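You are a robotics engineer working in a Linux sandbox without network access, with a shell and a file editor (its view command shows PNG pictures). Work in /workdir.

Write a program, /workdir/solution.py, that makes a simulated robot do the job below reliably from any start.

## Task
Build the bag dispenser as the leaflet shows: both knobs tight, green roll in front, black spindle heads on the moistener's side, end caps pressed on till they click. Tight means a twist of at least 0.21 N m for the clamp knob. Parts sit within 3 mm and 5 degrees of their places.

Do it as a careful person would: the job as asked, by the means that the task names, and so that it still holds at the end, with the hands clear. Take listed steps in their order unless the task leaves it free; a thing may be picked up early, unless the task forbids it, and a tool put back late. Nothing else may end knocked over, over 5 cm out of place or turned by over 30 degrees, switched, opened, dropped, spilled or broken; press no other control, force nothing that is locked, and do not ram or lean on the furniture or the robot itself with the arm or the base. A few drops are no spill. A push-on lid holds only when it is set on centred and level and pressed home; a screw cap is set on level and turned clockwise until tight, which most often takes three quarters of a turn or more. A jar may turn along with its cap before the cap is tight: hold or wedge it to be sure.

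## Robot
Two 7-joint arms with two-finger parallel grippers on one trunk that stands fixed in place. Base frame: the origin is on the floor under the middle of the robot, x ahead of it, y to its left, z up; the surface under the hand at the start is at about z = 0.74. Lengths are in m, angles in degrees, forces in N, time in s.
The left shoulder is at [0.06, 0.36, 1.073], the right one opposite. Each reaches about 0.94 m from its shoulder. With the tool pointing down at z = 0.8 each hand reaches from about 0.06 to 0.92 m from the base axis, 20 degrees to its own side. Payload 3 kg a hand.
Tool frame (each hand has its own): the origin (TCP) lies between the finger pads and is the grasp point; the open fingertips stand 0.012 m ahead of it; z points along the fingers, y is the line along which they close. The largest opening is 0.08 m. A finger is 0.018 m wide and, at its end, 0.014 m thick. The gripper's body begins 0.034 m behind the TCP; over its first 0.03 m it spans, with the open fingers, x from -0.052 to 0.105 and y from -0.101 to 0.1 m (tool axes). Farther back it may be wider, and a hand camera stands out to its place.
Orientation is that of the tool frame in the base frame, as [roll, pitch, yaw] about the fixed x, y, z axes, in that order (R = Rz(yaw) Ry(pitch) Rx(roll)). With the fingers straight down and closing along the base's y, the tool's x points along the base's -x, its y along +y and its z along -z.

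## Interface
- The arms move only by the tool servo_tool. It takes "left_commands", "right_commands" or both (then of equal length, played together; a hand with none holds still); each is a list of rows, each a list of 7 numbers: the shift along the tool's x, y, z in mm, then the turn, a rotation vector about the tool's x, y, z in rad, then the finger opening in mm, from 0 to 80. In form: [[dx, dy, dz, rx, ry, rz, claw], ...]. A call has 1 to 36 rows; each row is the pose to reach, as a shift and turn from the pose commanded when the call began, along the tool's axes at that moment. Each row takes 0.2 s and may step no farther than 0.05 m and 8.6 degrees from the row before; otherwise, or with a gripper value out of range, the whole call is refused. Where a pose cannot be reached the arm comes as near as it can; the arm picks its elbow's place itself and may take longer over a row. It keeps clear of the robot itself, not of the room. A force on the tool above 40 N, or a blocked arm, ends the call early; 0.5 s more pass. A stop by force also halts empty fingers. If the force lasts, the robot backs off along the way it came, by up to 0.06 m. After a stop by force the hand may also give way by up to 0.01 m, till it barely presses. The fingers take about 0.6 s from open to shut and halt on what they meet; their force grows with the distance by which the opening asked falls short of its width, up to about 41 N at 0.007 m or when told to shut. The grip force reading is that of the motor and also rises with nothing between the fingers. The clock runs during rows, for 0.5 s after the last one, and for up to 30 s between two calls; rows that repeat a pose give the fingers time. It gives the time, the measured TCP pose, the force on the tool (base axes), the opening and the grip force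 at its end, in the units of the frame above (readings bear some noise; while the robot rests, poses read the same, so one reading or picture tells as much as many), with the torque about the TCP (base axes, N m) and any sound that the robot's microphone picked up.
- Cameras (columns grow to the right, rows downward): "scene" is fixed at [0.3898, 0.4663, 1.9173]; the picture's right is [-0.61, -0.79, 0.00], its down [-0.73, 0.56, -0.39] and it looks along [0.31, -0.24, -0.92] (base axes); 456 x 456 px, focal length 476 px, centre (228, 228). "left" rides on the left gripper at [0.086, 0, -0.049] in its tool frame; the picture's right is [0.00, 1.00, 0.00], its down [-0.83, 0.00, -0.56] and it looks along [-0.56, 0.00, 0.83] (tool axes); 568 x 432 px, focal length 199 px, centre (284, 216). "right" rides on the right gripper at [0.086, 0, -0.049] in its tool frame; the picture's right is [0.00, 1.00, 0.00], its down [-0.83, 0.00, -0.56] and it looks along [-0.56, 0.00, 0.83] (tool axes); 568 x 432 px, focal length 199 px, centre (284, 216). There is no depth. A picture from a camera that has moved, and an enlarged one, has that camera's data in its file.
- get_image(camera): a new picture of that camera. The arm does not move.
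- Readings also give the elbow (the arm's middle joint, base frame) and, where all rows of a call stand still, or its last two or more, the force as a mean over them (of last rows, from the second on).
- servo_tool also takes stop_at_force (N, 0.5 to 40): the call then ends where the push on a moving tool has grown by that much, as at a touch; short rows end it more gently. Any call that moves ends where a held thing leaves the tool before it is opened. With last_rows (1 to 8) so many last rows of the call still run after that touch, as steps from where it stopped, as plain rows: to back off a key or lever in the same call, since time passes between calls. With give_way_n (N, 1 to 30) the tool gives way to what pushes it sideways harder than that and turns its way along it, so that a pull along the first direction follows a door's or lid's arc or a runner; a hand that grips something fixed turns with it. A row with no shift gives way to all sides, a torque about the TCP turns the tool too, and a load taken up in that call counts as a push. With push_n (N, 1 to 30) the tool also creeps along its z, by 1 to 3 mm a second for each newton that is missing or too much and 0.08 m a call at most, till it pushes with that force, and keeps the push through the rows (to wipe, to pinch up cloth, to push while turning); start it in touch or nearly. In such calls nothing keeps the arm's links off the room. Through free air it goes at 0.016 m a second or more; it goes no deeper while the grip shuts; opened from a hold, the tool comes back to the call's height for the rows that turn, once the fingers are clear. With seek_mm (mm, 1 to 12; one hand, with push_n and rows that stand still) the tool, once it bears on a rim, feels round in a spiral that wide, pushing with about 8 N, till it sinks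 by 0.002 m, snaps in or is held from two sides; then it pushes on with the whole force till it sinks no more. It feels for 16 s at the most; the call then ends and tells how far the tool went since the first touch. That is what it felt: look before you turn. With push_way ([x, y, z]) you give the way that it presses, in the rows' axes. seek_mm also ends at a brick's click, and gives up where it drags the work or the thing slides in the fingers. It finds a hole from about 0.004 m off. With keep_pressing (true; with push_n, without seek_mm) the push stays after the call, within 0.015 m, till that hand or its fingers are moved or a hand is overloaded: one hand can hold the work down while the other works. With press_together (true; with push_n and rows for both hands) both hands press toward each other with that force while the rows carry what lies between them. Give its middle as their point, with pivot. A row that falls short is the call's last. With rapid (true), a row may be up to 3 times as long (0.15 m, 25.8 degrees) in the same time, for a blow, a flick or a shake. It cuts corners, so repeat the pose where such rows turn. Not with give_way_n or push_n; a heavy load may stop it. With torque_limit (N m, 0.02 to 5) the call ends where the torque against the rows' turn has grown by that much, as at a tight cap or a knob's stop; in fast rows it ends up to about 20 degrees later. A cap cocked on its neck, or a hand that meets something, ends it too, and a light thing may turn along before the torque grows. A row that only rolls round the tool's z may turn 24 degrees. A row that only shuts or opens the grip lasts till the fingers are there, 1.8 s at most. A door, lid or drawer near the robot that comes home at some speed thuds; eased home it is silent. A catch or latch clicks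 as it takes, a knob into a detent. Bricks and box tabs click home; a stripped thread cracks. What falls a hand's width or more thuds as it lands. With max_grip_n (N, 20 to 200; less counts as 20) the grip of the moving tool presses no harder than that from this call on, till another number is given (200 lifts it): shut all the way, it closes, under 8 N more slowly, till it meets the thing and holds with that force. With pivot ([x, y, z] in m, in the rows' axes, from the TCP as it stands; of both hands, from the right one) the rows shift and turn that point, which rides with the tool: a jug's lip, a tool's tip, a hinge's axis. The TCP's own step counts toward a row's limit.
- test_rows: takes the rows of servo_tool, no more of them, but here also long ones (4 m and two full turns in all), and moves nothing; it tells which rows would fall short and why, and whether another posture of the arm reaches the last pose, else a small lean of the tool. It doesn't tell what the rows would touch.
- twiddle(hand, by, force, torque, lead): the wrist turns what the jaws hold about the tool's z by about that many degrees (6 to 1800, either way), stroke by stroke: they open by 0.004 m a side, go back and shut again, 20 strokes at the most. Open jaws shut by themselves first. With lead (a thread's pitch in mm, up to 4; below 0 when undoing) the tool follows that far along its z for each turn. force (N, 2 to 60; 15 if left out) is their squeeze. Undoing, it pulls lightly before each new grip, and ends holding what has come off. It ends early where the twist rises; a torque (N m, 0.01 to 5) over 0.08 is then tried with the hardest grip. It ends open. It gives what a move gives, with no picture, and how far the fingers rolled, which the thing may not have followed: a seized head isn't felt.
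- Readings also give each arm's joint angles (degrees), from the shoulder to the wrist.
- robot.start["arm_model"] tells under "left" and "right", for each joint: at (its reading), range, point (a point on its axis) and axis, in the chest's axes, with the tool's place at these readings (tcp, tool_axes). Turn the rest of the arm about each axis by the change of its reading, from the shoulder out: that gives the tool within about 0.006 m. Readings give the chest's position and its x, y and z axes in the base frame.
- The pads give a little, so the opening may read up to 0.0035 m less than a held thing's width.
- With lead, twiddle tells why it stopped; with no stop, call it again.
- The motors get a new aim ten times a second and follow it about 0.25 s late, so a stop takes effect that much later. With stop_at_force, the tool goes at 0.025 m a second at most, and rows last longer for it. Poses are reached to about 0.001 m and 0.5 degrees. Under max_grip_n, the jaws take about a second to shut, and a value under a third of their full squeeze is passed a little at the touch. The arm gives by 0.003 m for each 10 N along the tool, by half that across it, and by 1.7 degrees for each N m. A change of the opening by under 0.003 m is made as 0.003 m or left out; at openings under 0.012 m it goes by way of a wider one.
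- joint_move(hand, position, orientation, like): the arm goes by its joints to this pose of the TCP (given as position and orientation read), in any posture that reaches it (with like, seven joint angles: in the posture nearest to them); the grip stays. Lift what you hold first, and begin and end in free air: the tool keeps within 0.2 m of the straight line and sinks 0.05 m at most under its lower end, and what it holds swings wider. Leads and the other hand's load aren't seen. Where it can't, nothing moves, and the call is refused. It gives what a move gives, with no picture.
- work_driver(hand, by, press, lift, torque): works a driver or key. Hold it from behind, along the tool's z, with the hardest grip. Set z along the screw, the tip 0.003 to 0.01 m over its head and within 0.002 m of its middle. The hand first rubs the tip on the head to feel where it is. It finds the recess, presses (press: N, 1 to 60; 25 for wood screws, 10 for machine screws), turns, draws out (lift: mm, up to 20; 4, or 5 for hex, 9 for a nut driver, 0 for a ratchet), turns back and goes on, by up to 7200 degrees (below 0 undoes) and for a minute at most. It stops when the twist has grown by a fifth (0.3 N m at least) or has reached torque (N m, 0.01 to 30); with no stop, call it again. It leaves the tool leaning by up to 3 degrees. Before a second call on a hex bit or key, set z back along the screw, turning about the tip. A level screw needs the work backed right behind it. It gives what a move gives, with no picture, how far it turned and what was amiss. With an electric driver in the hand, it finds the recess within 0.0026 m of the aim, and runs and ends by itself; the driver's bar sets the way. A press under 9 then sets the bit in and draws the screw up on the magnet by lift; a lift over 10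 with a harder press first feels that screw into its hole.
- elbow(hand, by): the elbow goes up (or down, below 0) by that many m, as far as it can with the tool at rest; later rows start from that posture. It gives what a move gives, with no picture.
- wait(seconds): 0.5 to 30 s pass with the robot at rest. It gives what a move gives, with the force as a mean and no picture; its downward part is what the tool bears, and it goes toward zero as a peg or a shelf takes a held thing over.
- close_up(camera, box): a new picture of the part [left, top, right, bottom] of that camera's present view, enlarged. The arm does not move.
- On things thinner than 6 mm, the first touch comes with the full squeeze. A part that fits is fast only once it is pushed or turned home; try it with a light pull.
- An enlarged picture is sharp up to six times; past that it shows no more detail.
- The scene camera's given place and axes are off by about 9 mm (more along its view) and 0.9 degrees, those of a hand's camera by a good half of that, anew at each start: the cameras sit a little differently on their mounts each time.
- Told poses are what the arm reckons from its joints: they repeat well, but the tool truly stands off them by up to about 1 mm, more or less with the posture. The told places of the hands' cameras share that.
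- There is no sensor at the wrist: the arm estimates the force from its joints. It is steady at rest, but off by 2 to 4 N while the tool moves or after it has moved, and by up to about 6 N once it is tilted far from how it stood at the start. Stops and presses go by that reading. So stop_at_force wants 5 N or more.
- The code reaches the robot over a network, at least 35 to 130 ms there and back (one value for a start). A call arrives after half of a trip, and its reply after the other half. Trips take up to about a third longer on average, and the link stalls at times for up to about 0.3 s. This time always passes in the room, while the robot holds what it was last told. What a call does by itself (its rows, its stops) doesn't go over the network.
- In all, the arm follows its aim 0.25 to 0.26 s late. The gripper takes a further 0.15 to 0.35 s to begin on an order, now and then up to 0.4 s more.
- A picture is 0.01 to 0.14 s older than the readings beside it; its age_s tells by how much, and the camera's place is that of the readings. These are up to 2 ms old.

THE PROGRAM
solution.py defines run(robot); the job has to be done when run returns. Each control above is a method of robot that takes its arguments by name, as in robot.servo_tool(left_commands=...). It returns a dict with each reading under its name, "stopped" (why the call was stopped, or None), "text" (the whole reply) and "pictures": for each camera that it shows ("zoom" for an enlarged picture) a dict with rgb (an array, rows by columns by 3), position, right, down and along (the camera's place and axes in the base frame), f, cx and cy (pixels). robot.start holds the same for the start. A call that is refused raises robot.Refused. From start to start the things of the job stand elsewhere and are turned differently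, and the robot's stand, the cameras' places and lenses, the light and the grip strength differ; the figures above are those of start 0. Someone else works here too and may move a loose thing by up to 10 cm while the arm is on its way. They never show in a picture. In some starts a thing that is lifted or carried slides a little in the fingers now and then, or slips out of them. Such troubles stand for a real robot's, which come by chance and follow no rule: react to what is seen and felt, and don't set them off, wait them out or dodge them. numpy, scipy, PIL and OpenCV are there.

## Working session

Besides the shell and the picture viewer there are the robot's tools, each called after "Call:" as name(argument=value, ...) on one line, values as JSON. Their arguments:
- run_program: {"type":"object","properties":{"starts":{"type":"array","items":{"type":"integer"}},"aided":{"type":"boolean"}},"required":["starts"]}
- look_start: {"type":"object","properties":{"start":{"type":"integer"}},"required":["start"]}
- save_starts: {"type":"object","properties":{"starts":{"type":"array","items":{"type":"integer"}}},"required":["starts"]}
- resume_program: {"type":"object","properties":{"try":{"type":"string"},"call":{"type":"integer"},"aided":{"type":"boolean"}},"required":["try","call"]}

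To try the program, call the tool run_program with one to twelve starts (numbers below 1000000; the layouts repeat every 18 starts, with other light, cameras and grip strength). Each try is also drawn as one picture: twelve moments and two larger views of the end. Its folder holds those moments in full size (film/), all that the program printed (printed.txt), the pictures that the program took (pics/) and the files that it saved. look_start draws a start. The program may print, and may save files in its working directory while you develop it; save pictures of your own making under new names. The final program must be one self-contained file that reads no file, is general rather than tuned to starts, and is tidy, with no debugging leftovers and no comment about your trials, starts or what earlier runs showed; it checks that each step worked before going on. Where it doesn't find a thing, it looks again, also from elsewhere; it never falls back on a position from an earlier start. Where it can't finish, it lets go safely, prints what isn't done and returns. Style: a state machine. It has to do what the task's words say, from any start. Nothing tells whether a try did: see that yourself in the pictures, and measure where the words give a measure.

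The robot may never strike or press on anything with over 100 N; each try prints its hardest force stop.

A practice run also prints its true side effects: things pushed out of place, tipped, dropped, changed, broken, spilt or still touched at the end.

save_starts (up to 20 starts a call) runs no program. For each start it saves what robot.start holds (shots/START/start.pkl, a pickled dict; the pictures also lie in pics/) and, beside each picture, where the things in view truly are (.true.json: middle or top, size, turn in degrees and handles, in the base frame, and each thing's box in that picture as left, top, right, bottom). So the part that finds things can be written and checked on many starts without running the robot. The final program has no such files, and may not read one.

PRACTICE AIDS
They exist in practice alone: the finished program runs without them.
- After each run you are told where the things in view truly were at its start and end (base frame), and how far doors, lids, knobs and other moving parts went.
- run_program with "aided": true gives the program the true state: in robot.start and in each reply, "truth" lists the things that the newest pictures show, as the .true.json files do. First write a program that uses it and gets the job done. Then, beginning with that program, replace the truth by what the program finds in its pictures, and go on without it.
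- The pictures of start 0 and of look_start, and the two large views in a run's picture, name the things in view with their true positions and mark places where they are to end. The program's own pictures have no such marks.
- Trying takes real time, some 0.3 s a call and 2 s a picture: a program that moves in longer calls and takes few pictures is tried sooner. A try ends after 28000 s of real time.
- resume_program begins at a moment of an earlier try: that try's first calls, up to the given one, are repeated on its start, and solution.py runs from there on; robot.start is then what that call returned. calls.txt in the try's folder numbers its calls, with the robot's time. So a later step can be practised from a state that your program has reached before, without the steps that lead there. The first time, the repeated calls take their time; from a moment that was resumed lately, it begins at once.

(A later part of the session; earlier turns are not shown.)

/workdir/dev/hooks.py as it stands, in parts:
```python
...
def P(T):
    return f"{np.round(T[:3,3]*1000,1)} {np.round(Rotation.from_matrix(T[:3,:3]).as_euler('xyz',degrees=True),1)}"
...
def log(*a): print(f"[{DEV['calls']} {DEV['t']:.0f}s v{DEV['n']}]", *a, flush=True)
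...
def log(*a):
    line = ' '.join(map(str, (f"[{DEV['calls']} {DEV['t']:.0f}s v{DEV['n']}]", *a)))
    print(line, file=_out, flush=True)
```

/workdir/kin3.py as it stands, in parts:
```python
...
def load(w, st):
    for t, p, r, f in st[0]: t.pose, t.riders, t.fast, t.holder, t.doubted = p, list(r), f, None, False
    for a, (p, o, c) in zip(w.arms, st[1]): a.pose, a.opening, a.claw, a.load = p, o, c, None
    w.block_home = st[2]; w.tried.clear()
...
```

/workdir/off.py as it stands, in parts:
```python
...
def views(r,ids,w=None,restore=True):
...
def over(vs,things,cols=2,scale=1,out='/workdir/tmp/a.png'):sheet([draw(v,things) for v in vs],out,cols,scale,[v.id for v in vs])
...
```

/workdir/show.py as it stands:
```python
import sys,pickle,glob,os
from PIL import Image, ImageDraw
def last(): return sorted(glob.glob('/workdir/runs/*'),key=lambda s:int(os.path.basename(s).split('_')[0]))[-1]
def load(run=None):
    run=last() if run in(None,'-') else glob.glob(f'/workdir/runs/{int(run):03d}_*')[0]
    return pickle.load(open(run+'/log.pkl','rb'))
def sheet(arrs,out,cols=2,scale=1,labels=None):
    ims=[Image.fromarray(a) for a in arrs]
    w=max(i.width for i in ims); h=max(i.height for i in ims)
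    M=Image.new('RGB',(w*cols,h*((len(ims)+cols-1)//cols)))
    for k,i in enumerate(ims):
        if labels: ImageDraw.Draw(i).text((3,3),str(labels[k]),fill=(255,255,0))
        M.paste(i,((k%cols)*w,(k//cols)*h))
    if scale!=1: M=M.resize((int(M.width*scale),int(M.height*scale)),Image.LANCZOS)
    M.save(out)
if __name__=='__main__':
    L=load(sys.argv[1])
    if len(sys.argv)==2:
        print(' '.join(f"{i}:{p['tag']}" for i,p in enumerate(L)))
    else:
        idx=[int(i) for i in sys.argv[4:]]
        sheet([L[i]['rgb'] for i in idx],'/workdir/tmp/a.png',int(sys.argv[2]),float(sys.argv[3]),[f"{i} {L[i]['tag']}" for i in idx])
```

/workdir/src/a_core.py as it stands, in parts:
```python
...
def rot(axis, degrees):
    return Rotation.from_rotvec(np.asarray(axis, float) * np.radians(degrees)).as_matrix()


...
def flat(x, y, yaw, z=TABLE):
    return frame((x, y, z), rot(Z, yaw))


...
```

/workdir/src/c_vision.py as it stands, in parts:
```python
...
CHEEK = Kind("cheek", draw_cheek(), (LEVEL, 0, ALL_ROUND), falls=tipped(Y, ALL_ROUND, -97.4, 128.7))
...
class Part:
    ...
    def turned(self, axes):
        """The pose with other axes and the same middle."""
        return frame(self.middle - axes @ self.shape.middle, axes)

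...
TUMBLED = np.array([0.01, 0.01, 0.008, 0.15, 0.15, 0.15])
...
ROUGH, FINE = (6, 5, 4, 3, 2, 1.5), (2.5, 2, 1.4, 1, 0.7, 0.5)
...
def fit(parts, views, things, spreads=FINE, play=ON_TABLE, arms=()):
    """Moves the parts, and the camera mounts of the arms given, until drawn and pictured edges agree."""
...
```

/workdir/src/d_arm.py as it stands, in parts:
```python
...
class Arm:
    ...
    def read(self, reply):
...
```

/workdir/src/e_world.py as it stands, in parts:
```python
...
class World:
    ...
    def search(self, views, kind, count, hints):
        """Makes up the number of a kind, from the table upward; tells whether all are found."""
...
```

```bash
cd /workdir && grep -v "trials\|SNAP" runs/067_start156/log.txt | grep -B9 -A8 "TROUBLE" | sed 's/  */ /g' | cut -c1-200; echo; grep -v "trials\|SNAP" runs/067_start154/log.txt | grep -B7 "TROUBLE" | sed 's/  */ /g' | cut -c1-260; grep -h "final spindle" runs/067_start15[56]/log.txt
```

```text
[324 877s v90] sight base 0.65 [ 0.86 0.07 -0.4 ] [-0.06 -0.08 0.25] red roll 0.70 [-0.07 -0.14 -0.11] [-0. -0.1 0.08]
[329 881s v92] sight base 0.91 [-0.99 0.25 -0.23] [-0.02 -0.03 -0.09] red roll 0.65 [ 0. -0.04 0. ] [0. 0.01 0.07]
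[337 892s v92] take spindle right [ 687.8 -352.5 772. ] [180. 12. -77.3] [679. 41.6 801.8] [-180. 12. -90.2]
[339 898s v93] measure right spindle 0.67 [1.99 0.23 0. ] [ 0. 0. -0.02]
[340 902s v93] right servo_tool {'stop_at_force': 15} [ 686.4 -350.7 771.8] [-179.9 12. -77.3] F [-0.6 2.8 2.5] M [-0.53 -0.11 0.32] w 37.2 0.0 | None {}
[346 908s v94] measure right spindle held 0.86 [1.01 0.71 0.03] [ 0.01 -0.12 -0.21]
[349 913s v96] sight base 0.63 [-0.29 1.02 0.5 ] [-0.05 -0.08 -0.13] spindle 0.82 [-1.03 0.05 0.31] [0. 0.16 0.03]
[355 918s v98] sight base 0.64 [-0.44 0.33 0.15] [-0.05 -0.06 -0.24] spindle 0.83 [-0.98 0. 0.22] [-0. 0.05 -0.01]
[361 923s v100] sight base 0.68 [-0.21 0.21 0.19] [-0.02 -0.05 -0.07] spindle 0.77 [-0.6 0. 0.1] [-0. 0.03 0. ]
[361 923s v100] TROUBLE ROLLS the spindle sits awry in the fingers
[361 923s v100] STATE RECOVER
[363 929s v101] measure left red roll held 0.67 [-0.11 0.06 -0.03] [-0. -0.05 -0.02]
[368 935s v101] left servo_tool {'stop_at_force': 7} [777.4 120.5 770.9] [-179.6 11.5 89.9] F [ 1.2 0.5 -0.3] M [-0.3 0.33 -0.06] w 50.8 44.0 | None {}
[371 939s v102] measure left red roll 0.58 [ 1.09 -0.54 0. ] [0. 0. 0.37]
[374 947s v103] measure right spindle held 0.7 [-0.4 -0.1 -0.05] [-0. -0.08 0.09]
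[379 954s v103] right servo_tool {'stop_at_force': 7} [ 776.5 -134.3 757.8] [179.9 10.1 -90.3] F [-1. -0.4 3.2] M [-0.43 -0.11 0.2 ] w 22.8 43.7 | None {}
[382 957s v104] measure right spindle 0.72 [2.49 0.58 0.1 ] [ 0.01 0. -0.26]
[383 963s v104] STATE SURVEY

[121 244s v32] measure left base 0.96 [-2.75 -0.38 0. ] [0. 0. 0.08]
[123 248s v33] measure left base 0.8 [-0.04 -0.1 0. ] [ 0. 0. -0.08]
[126 256s v33] haul 4 (0, -1) left 0 0.0 [ 0.2 3.7 -8.4] 7.5 [662. 199.7 767.7] [180. -0.2 113.1]
[129 259s v34] measure left base 0.84 [-0.01 1.05 0. ] [ 0. 0. -0.32]
[131 262s v35] measure left base 0.95 [-0.97 -0.43 0. ] [0. 0. 0.08]
[134 270s v35] left servo_tool {} [661.4 -34. 767.6] [-180. 0.5 92.8] F [-2. 2.9 -3.4] M [-0.07 0.09 0.09] w 7.5 41.1 | stopped in row 20 (left hand): the force on the tool passed its limit at 40 N (the readings are from after the stop); the commanded pose is 
[134 270s v35] haul 4 (0, -1) left 0 0.0 [-2. 2.9 -3.4] 7.5 [661.4 -34. 767.6] [-180. 0.5 92.8]
[136 273s v35] TROUBLE BASE the base is not where it was thought to be
[695 1588s v201]    final spindle 0.73 [ 0.57 -0.04 -1.05]
[695 1588s v201]    final spindle 0.62 [-0.17 -0.36  0.03]
[735 1593s v202]    final spindle 0.6 [ 0.45  0.04 -0.82]
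[735 1593s v202]    final spindle 0.57 [-0.4  -0.    0.35]
```

```bash
cd /workdir && cat > hs.py <<'EOF'
import glob,re,sys,pickle,numpy as np
n=0
for d in sorted(glob.glob('runs/0[5-9][0-9]_start*')):
    if int(d[5:8])<int(sys.argv[1]): continue
    L=[l for l in open(d+'/log.txt').read().splitlines() if 'trials' not in l]
    n+=sum(' haul ' in l for l in L)
    for i,l in enumerate(L):
        if 'passed its limit' in l and ' haul ' in L[i+1]:
            g=re.search(r' v(\d+)\]',l);v=pickle.load(open(f'{d}/v/{int(g[1])-1:03d}.pkl','rb'))
            b=[p for n_,p,h in v['things'] if n_=='base'][0]
            print(d[5:],'base',np.round(b[:2,3]*1000),round(np.degrees(np.arctan2(b[1,0],b[0,0]))),re.search(r'row \d+',l)[0],re.sub(r'\s+',' ',L[i+1].split('haul')[1]))
print(n,'hauls')
EOF
python3 hs.py 52; cat > e1.py <<'EOF'
from off import *
import off
w,vs=views('67.150',[38,39,40])
print([t.kind.name for t in w.things])
p=Part(CHEEK,flat(.7164,.1349,126.1,.7575));p0=p.pose
for ax,a in [(X,0),(Y,-15),(Y,15),(X,10),(X,-10)]:
    p.pose=p0;p.pose=p.turned(p0[:3,:3]@rot(ax,a));fit([p],vs,w.things,ROUGH[:4]+ROUGH+FINE[3:],TUMBLED);print(ax,a,round(p.support,2),P(p.pose))
over(vs,w.things,3,.75)
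EOF
python3 e1.py
```

```text
059_start121 base [683. 182.] -22 row 18  5 (1, 0) left 270 0.0 [ 3.2 -0.9 -0.2] 7.5 [637.2 199.6 767.6] [-179.6 -0.3 67.5]
061_start129 base [693. 121.] -25 row 15  6 (1, 0) left 270 0.0 [ 1.5 -1.9 1.1] 7.4 [636.5 147.2 767.6] [-179.9 0. 65.1]
062_start134 base [603. -14.] -153 row 26  3 (0, 1) right 180 0.0 [ 1.2 -1.3 1.2] 9.6 [ 539.2 -117.3 780. ] [-180. 0.1 -138.4]
063_start139 base [683. 181.] -26 row 9  5 (1, 0) left 90 0.0 [-1.9 1.1 -0.1] 7.3 [599. 221.5 767.9] [ 179.6 0.3 -117.4]
064_start129 base [612.  94.] 0 row 25  3 (0, -1) left 0 0.0 [-0.9 -0.2 2. ] 0.0 [507.8 157.9 778. ] [-179.8 -0.1 165.4]
066_start152 base [596.  11.] -160 row 30  3 (0, 1) left 180 0.0 [-2.3 0.6 -6.9] 7.3 [509.2 -86. 772.1] [ 178.5 -0.2 -144.4]
066_start153 base [658.  98.] -149 row 25  3 (-1, 0) left 90 0.0 [-4.2 1.1 -4.5] 7.4 [597.3 63.1 767.6] [-179.9 0. 122. ]
067_start154 base [706.  92.] -67 row 20  4 (0, -1) left 0 0.0 [-2. 2.9 -3.4] 7.5 [661.4 -34. 767.6] [-180. 0.5 92.8]
642 hauls
['leaflet', 'base', 'cheek', 'plate block', 'notice plate', 'tongue bar', 'red roll', 'green roll', 'moistener', 'knob', 'knob', 'end cap', 'end cap', 'spindle rest', 'spindle', 'spindle']
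[1. 0. 0.] 0 0.14 [716.4 134.9 757.4] [ -0.2  -1.1 126.1]
[0. 1. 0.] -15 0.11 [709.5 144.5 759.6] [ -0.5 -13.7 127. ]
[0. 1. 0.] 15 0.12 [720.9 128.2 774.7] [ -0.1  13.7 125.4]
[1. 0. 0.] 10 0.13 [716.7 134.2 758.4] [ -0.2  -1.9 127.3]
[1. 0. 0.] -10 0.16 [717.3 131.7 763.8] [ -7.2   0.6 123.8]
```

View /workdir/tmp/a.png

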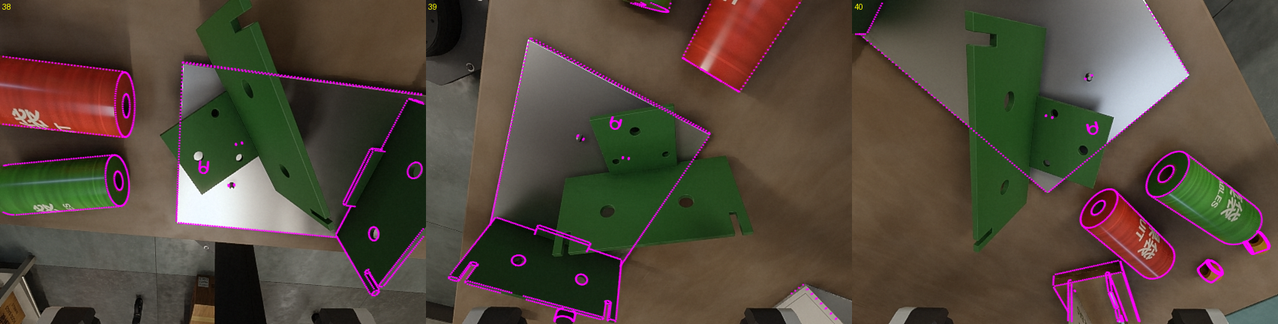

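```bash
cd /workdir && wc -l src/*.py && grep -n "1.5 \* MM" src/f_handling.py
```

```text
    95 src/a_core.py
   322 src/b_shape.py
   418 src/c_vision.py
   183 src/d_arm.py
   309 src/e_world.py
   374 src/f_handling.py
   190 src/g_base.py
   365 src/h_build.py
   162 src/i_job.py
  2418 total
94:    def first_clear(self, arm, options, opening, skip=(), least=1.5 * MM):
206:        if gap(tool, like)[1] > 20 or self.room(arm, tool, arm.opening, [arm.load, arm.other.load]) < -1.5 * MM:
```

```bash
cd /workdir && cat src/e_world.py && cat e1.py
```

```text
# ---------------------------------------------------------------- the parts' places on the base

KNOB_SEAT, THREAD = BASE_TOP + FOOT_TOP, 7.0
AXIS, HEAD_END, CAP_END, CAP_SNAP = BASE_TOP + HOLE[1], 85.0, 87.0, 2.3
SKEW = -0.9  # how far a cheek can turn on its pins
MOISTENER_PLACE = drawn(*RING, BASE_TOP)


def cheek_place(side, skew=0.0):
    return drawn(side * PIN, 0, BASE_TOP, 90 - 90 * side + skew) @ drawn(WALL - PIN, 0, 0)


def knob_place(side):
    return drawn(side * STUD, 0, KNOB_SEAT)


def roll_place(y):
    return drawn(0, y, AXIS - 4)


def spindle_place(y):
    return drawn(HEAD_END - 20, y, AXIS, 180)


def cap_place(y):
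    return drawn(10 - CAP_END, y, AXIS - 0.7)


def plate_place(side):
    return drawn(-side * NOTCH * math.radians(SKEW), side * NOTCH, BASE_TOP + NOTCH_FLOOR - LAP, SKEW * (1 - PIN / WALL))


ROLLS = ((RED_ROLL, HOLE[0]), (GREEN_ROLL, -HOLE[0]))
PLATES = ((NOTICE, 1), (TONGUE, -1))
PLACES = ([(kind, place(side)) for kind, place in ((CHEEK, cheek_place), (KNOB, knob_place)) for side in (1, -1)]
          + [entry for roll, y in ROLLS for entry in ((roll, roll_place(y)), (SPINDLE, spindle_place(y)), (CAP, cap_place(y)))]
          + [(kind, plate_place(side)) for kind, side in PLATES] + [(MOISTENER, MOISTENER_PLACE)])
LAID_IN = (CHEEK, NOTICE, TONGUE, MOISTENER)
WAYS_IN = {KNOB: Z * THREAD, CAP: X * -5.0, SPINDLE: X * -6.0}


# ---------------------------------------------------------------- the table and what stands on it

STOCK = ((BASE, 1), (LEAFLET, 1), (CHEEK, 2), (RED_ROLL, 1), (GREEN_ROLL, 1), (FULL_REST, 1), (FULL_BLOCK, 1),
         (MOISTENER, 1), (KNOB, 2), (CAP, 2))
MOVABLES = ((CHEEK, 2), (RED_ROLL, 1), (GREEN_ROLL, 1), (MOISTENER, 1), (REST, 1), (SPINDLE, 2), (KNOB, 2), (CAP, 2),
            (NOTICE, 1), (TONGUE, 1))
SLOTS = {NOTICE: drawn(0, SLOT, SLOT_FLOOR), TONGUE: drawn(0, -SLOT, SLOT_FLOOR)}
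SURVEY = ((0.66, 0.46, 0), (0.74, 0.38, 140), (0.72, 0.20, 20), (0.66, 0.06, 75))
SURVEY_MIDDLE, SURVEY_HEIGHT = 0.1, 0.98
SURE, LIKELY = 0.3, 0.22  # the support that a part needs when it is searched for, and where it is expected


def leanings(pose):
    """The poses that a plate may have in its slot."""
    return [pose @ frame(axes=rot(X, angle)) for angle in np.arange(-10, 11, 2.5)]


class World:
    """What is known of the things on the table, and how the hands get about between them."""

    def __init__(self, robot):
        self.left, self.right = self.arms = [Arm(robot, name) for name in HANDS]
        self.left.other, self.right.other = self.right, self.left
        self.things, self.tried = [], collections.Counter()
        self.base = self.block = self.top = None

    def all_of(self, kind):
        return [thing for thing in self.things if thing.kind is kind]

    def loose(self, kind):
        return [thing for thing in self.all_of(kind) if thing not in self.base.riders]

    def offset(self, part, place):
        """By how much a part is off its place, along the axes of the base."""
        return (inv(self.base.pose) @ part.pose)[:3, 3] - place[:3, 3]

    def fitted(self, kind, place):
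        return next((part for part in self.base.riders
                     if part.kind is kind and np.linalg.norm(self.offset(part, place)) < 0.012), None)

    def mount(self, part, place):
        if part.holder:
            part.holder.let_go()
        part.pose, part.doubted = self.base.pose @ place, False
        self.base.riders.append(part)
        self.tried.clear()

    def tour(self, shift=0.0):
        """Pictures of the whole table from both hands."""
        views = []
        self.park(self.right)
        for arm in (self.right, self.left):
            self.park(arm.other)
            for x, aside, turn in SURVEY:
                place = (x - shift, SURVEY_MIDDLE + arm.side * (aside + shift), SURVEY_HEIGHT)
                self.travel(arm, posture(place, -turn * arm.side))
                views.append(arm.look())
        return views

    def take_stock(self, views):
        """Finds every thing and the true places of the cameras; gives the kinds that were not all found."""
        for arm in self.arms:
            arm.mount, arm.table_tone = MOUNT, table_tone([view for view in views if view.arm is arm])
        fit(Overview(views).find(BASE, 1, []), views, [], (8, 6, 5, 4, 3, 2, 2), arms=self.arms)
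        overview = Overview(views)
        self.top, self.things = overview.top, []
        for kind, count in STOCK:
            self.things += overview.find(kind, count, self.things)
        missing = [kind for kind, count in STOCK if len(self.all_of(kind)) < count]
        if not missing:
            self.calibrate(views)
            self.base = self.all_of(BASE)[0]
            self.unpack(*self.all_of(FULL_REST), *self.all_of(FULL_BLOCK))
        return missing

    def calibrate(self, views):
        """Fits all parts and both cameras' mounts together, until the mounts stay where they are."""
        parts = [thing for thing in self.things if thing.kind is not LEAFLET]
        for spreads in [ROUGH] + 4 * [ROUGH[3:]]:
            before = [arm.mount for arm in self.arms]
            fit(parts, views, self.things, spreads, arms=self.arms)
            if max(gap(mount, arm.mount)[0] for mount, arm in zip(before, self.arms)) < 0.1 * MM:
                break

    def unpack(self, rest, block):
        """Tells apart the holders and what they hold."""
        self.block = Part(BLOCK, block.pose)
        self.block.riders = [Part(kind, block.pose @ slot) for kind, slot in SLOTS.items()]
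        self.things = [thing for thing in self.things if thing not in (rest, block)] + [self.block, *self.block.riders]
        self.things += [Part(REST, rest.pose)] + [Part(SPINDLE, rest.pose @ drawn(*cradle)) for cradle in CRADLES]

    def retake_stock(self, views):
        """Looks whether the things are still where they were, and searches for the others; gives the kinds not found."""
        overview, carriers = Overview(views, self.top), (self.base, self.block)
        for carrier in carriers:
            carrier.riders = [rider for rider in carrier.riders if not rider.doubted]
        carried = [thing for carrier in carriers for thing in (carrier, *carrier.riders)]
        others = [thing for thing in self.things if thing not in carried and thing.kind is not LEAFLET]
        self.things = self.all_of(LEAFLET) + carried
        missing = [carrier.kind for carrier in carriers if not self.follow(carrier, overview)]
        for thing in others:
            before = thing.pose
            fit([thing], views, self.things + [other for other in others if not other.doubted])
            if not thing.doubted and thing.support >= SURE and gap(before, thing.pose)[0] < 0.005:
                self.things.append(thing)
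        for (kind, place), thing in itertools.product(PLACES, others):
            if thing.kind is kind and thing not in self.things and not self.fitted(kind, place):
                self.reclaim(thing, place, views)
        for kind, count in MOVABLES:
            if not self.search(views, kind, count, [thing.pose for thing in others if thing.kind is kind]):
                missing.append(kind)
        return missing

    def follow(self, carrier, overview):
        """Finds the base or the block where it was, or where it has been moved to."""
        before, others = carrier.pose, [thing for thing in self.things if thing is not carrier and thing not in carrier.riders]
        kind = FULL_BLOCK if carrier is self.block and len(carrier.riders) > 1 else carrier.kind
        poses = [min(guess.pose, guess.pose @ drawn(0, 0, 0, 180), key=lambda pose: gap(before, pose)[1])
                 for guess in overview.find(kind, 1, others)]
        rings = [[shifted(before, reach * way) for way in circle(Z, count)] for reach, count in ((0.03, 4), (0.07, 8))]
        for starts, spreads in (([before] + poses, ROUGH), *((ring, (20, 16) + WIDE) for ring in rings)):
            fit_best(carrier, starts, overview.views, others, spreads, ON_TABLE)
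            fit([carrier], overview.views, others, ROUGH, ON_TABLE)
            if np.mean([member.support for member in (carrier, *carrier.riders)]) >= SURE:
                return True
        carrier.move_to(before)
        return False

    def reclaim(self, part, place, views):
        """Looks whether a missing part is in a place on the base, or on its way into it, and then counts it as mounted."""
        before, way = part.pose, WAYS_IN.get(part.kind)
        places = [place] if way is None else [place @ drawn(*share * way) for share in np.linspace(0, 1, 8)]
        poses = [self.base.pose @ place for place in places]
        fit_best(part, poses[::3], views, self.things, FINE, ASTRAY)
        if part.support >= SURE / 2:
            views = self.look_round(part)
            fit([self.base], views, self.things + [part], FINE, AS_SEEN)
            fit_best(part, poses, views, self.things, ROUGH[3:] + FINE[2:], ASTRAY)
            place = min(places, key=lambda place: np.linalg.norm(self.offset(part, place)))
            log('   reclaim', part.kind.name, part.support, self.offset(part, place) / MM)  # DEV
            if part.support >= SURE and np.linalg.norm(self.offset(part, place)) < (2.5 * MM if part.kind in LAID_IN else 5 * MM):
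                self.things.append(part)
                return self.mount(part, place)
        part.pose = before

    def search(self, views, kind, count, hints):
        """Makes up the number of a kind, from the table upward; tells whether all are found."""
        hints = hints + leanings(self.block.pose @ SLOTS[kind])[::2] if kind in SLOTS else hints
        overview = Overview(views, self.top, list(self.things))
        for lift in (0.0, 0.02, 0.05, 0.09):
            short = count - len(self.all_of(kind))
            for guess in overview.find(kind, short + 1, self.things, hints, lift) if short else ():
                if len(self.all_of(kind)) < count and self.examine(guess):
                    self.things.append(guess)
            hints = []
        return len(self.all_of(kind)) == count

    def examine(self, part):
        """Finds out from close by how a part lies; tells whether it is there."""
        views, ways, pose = self.look_round(part), part.kind.rests + part.kind.falls, part.pose
        if part.shape.radius < 0.04:
            poses = [part.turned(rot(Z, yaw) @ rest[:3, :3]) for rest, yaws in ways for yaw in yaws]
        else:
            poses = [part.turned(pose[:3, :3] @ rot(X, angle)) for angle in ((0, 8, -8, 180) if part.kind in SLOTS else (0,))]
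        fit_best(part, poses, views, self.things, ROUGH[:4] + ROUGH + FINE[3:], TUMBLED)
        log('   examine', part.kind.name, round(part.support, 2), P(part.pose))  # DEV
        found = part.support >= SURE and not any(part.overlaps(thing) for thing in self.things)
        if found:
            self.settle(part, 2.5 * MM, 7)
        return found

    def settle(self, part, distance, angle):
        """Takes a part to be in its slot, or in one of its rests on the table, if it is nearly so."""
        if part.kind in SLOTS and self.in_slot(part):
            part.pose = flat(*part.pose[:2, 3], heading(part.pose[:3, 0]), TABLE + SLOT_FLOOR * MM)
            self.block.riders.append(part)
            return
        spot = min((part.lying(rest) for rest, _ in part.kind.rests + part.kind.falls), key=lambda spot: gap(part.pose, spot) @ np.array([2000, 1]))
        if np.all(np.array(gap(part.pose, spot)) < (distance, angle)):
            part.pose = spot

    def in_slot(self, plate):
        x, y, z = (inv(self.block.pose) @ plate.pose)[:3, 3] / MM
        return abs(x) < 6 and abs(abs(y) - SLOT) < 5 and abs(z - SLOT_FLOOR) < 4 and plate.pose[2, 2] > 0.96

    def distance(self, shape, pose, skip=()):
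        """How far a shape at a pose keeps from every thing, up to FAR."""
        middle = apply(pose, shape.middle)
        return min([clearance(shape, pose, thing.shape, thing.pose) for thing in self.things if thing not in skip
                    and np.linalg.norm(thing.middle - middle) < shape.radius + thing.shape.radius + FAR], default=FAR)

    def room(self, arm, tool, opening, skip=()):
        """How far a hand at a pose keeps from the things and the table."""
        hand = arm.hand(opening)
        return min(self.distance(hand, tool, skip), hand.height(tool) + 2 * MM)

    def room_laden(self, arm, tool):
        room = self.room(arm, tool, max(arm.opening, arm.claw * MM), [arm.load])
        if arm.load:
            pose = tool @ inv(arm.pose) @ arm.load.pose
            room = min(room, arm.load.shape.height(pose), self.distance(arm.load.shape, pose, [arm.load]))
        return room

    def travel(self, arm, goal, claw=None):
        """Takes a hand and its load to a pose, as high over the things between as it has to be, and gently when laden."""
        arm.claw = arm.claw if claw is None else min(claw, 80.0)
        ends = arm.pose, goal
        wanted = [min(0.012, self.room_laden(arm, end) - 1 * MM) for end in ends]
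        for height in max(end[2, 3] for end in ends) + np.arange(0, 0.2, 0.02):
            up, over = (arm.drawn_in(shifted(end, (height - end[2, 3]) * Z)) for end in ends)
            crossing = arm.between(up, over, 0.015, 6)
            needs = [min(0.012, *(room + np.linalg.norm(pose[:3, 3] - end[:3, 3]) / 4 for room, end in zip(wanted, ends)))
                     for pose in crossing]
            if all(self.room_laden(arm, pose) >= need for pose, need in zip(crossing, needs)):
                break
        corners = [pose for pose, end in ((up, arm.pose), (over, goal)) if gap(pose, end)[0] > 2 * MM]
        arm.move(*corners, goal, step=0.015 if arm.load else 0.03)

    def park(self, arm):
        goal = posture(PARKED * (1, arm.side, 1), 0)
        if gap(arm.pose, goal)[0] > 0.02:
            self.travel(arm, goal)
            arm.unwind()

    def visit(self, arm, goal, claw=None):
        """Travels, once the other hand is out of the way."""
        nearest = min(arm.side * (pose[1, 3] - arm.other.pose[1, 3]) for pose in (arm.pose, goal))
        if nearest < 0.36 and not arm.other.load:
            self.park(arm.other)
        self.travel(arm, goal, claw)

    def look_round(self, part):
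        """Close pictures of a part from up to three sides."""
        options = []
        for arm, lean in itertools.product(self.arms, (0, 15, 30)):
            outward = unit((part.middle - arm.shoulder) * (1, 1, 0))
            turns = arm.middle_turn(part.pose) + np.array([-110, 0, 110])
            tools = [[posture(part.middle, turn, lean * np.cross(outward, Z)) @ drawn(0, 0, -back - 0.6 * part.shape.radius / MM)
                      for back in (75, 105, 135, 165)] for turn in turns]
            tools = [next((tool for tool in row if arm.strain(tool) < 0.85 and self.room(arm, tool, 0.08) > 0.015), None) for row in tools]
            options.append((arm, [tool for tool in tools if tool is not None], lean / 100 + gap(frame(arm.shoulder), part.pose)[0]))
        arm, tools, _ = min(options, key=lambda option: option[2] - len(option[1]))
        views = []
        for tool in tools:
            self.visit(arm, tool, 80)
            views.append(arm.look(part.middle, 1.1 * part.shape.radius + 0.015))
        return views

    def measure(self, arm, part, spreads=ROUGH[2:] + FINE[2:], play=ON_TABLE):
        """Looks closely at a part from where the hand is; tells whether it is there.

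        An end cap looks much alike from all sides, and a plate leans either way in its slot, so each way is tried.
        """
        before, view = part.pose, arm.look(part.middle, 1.1 * part.shape.radius + 0.008)
        slotted, poses = part in self.block.riders, [before]
        if slotted:
            play, poses = ANY_WAY, leanings(before)
        elif part.kind is CAP and (abs(before[:3, 0] @ arm.pose[:3, 1]) < 0.5 if part.holder else upright(part)):
            axis, angles = (before[:3, 2], (0, 180)) if part.holder else (Z, CLOCK)
            poses = [part.turned(rot(axis, angle) @ before[:3, :3]) for angle in angles]
        fit_best(part, poses, [view], self.things, spreads, play, 0.1 if part.holder else 0.0)
        if slotted:
            part.pose = flat(*part.pose[:2, 3], heading(part.pose[:3, 0]), before[2, 3])
        if part.support < LIKELY:
            part.move_to(before)
        return part.support >= LIKELY
from off import *
import off
w,vs=views('67.150',[38,39,40])
print([t.kind.name for t in w.things])
p=Part(CHEEK,flat(.7164,.1349,126.1,.7575));p0=p.pose
for ax,a in [(X,0),(Y,-15),(Y,15),(X,10),(X,-10)]:
    p.pose=p0;p.pose=p.turned(p0[:3,:3]@rot(ax,a));fit([p],vs,w.things,ROUGH[:4]+ROUGH+FINE[3:],TUMBLED);print(ax,a,round(p.support,2),P(p.pose))
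over(vs,w.things,3,.75)
```

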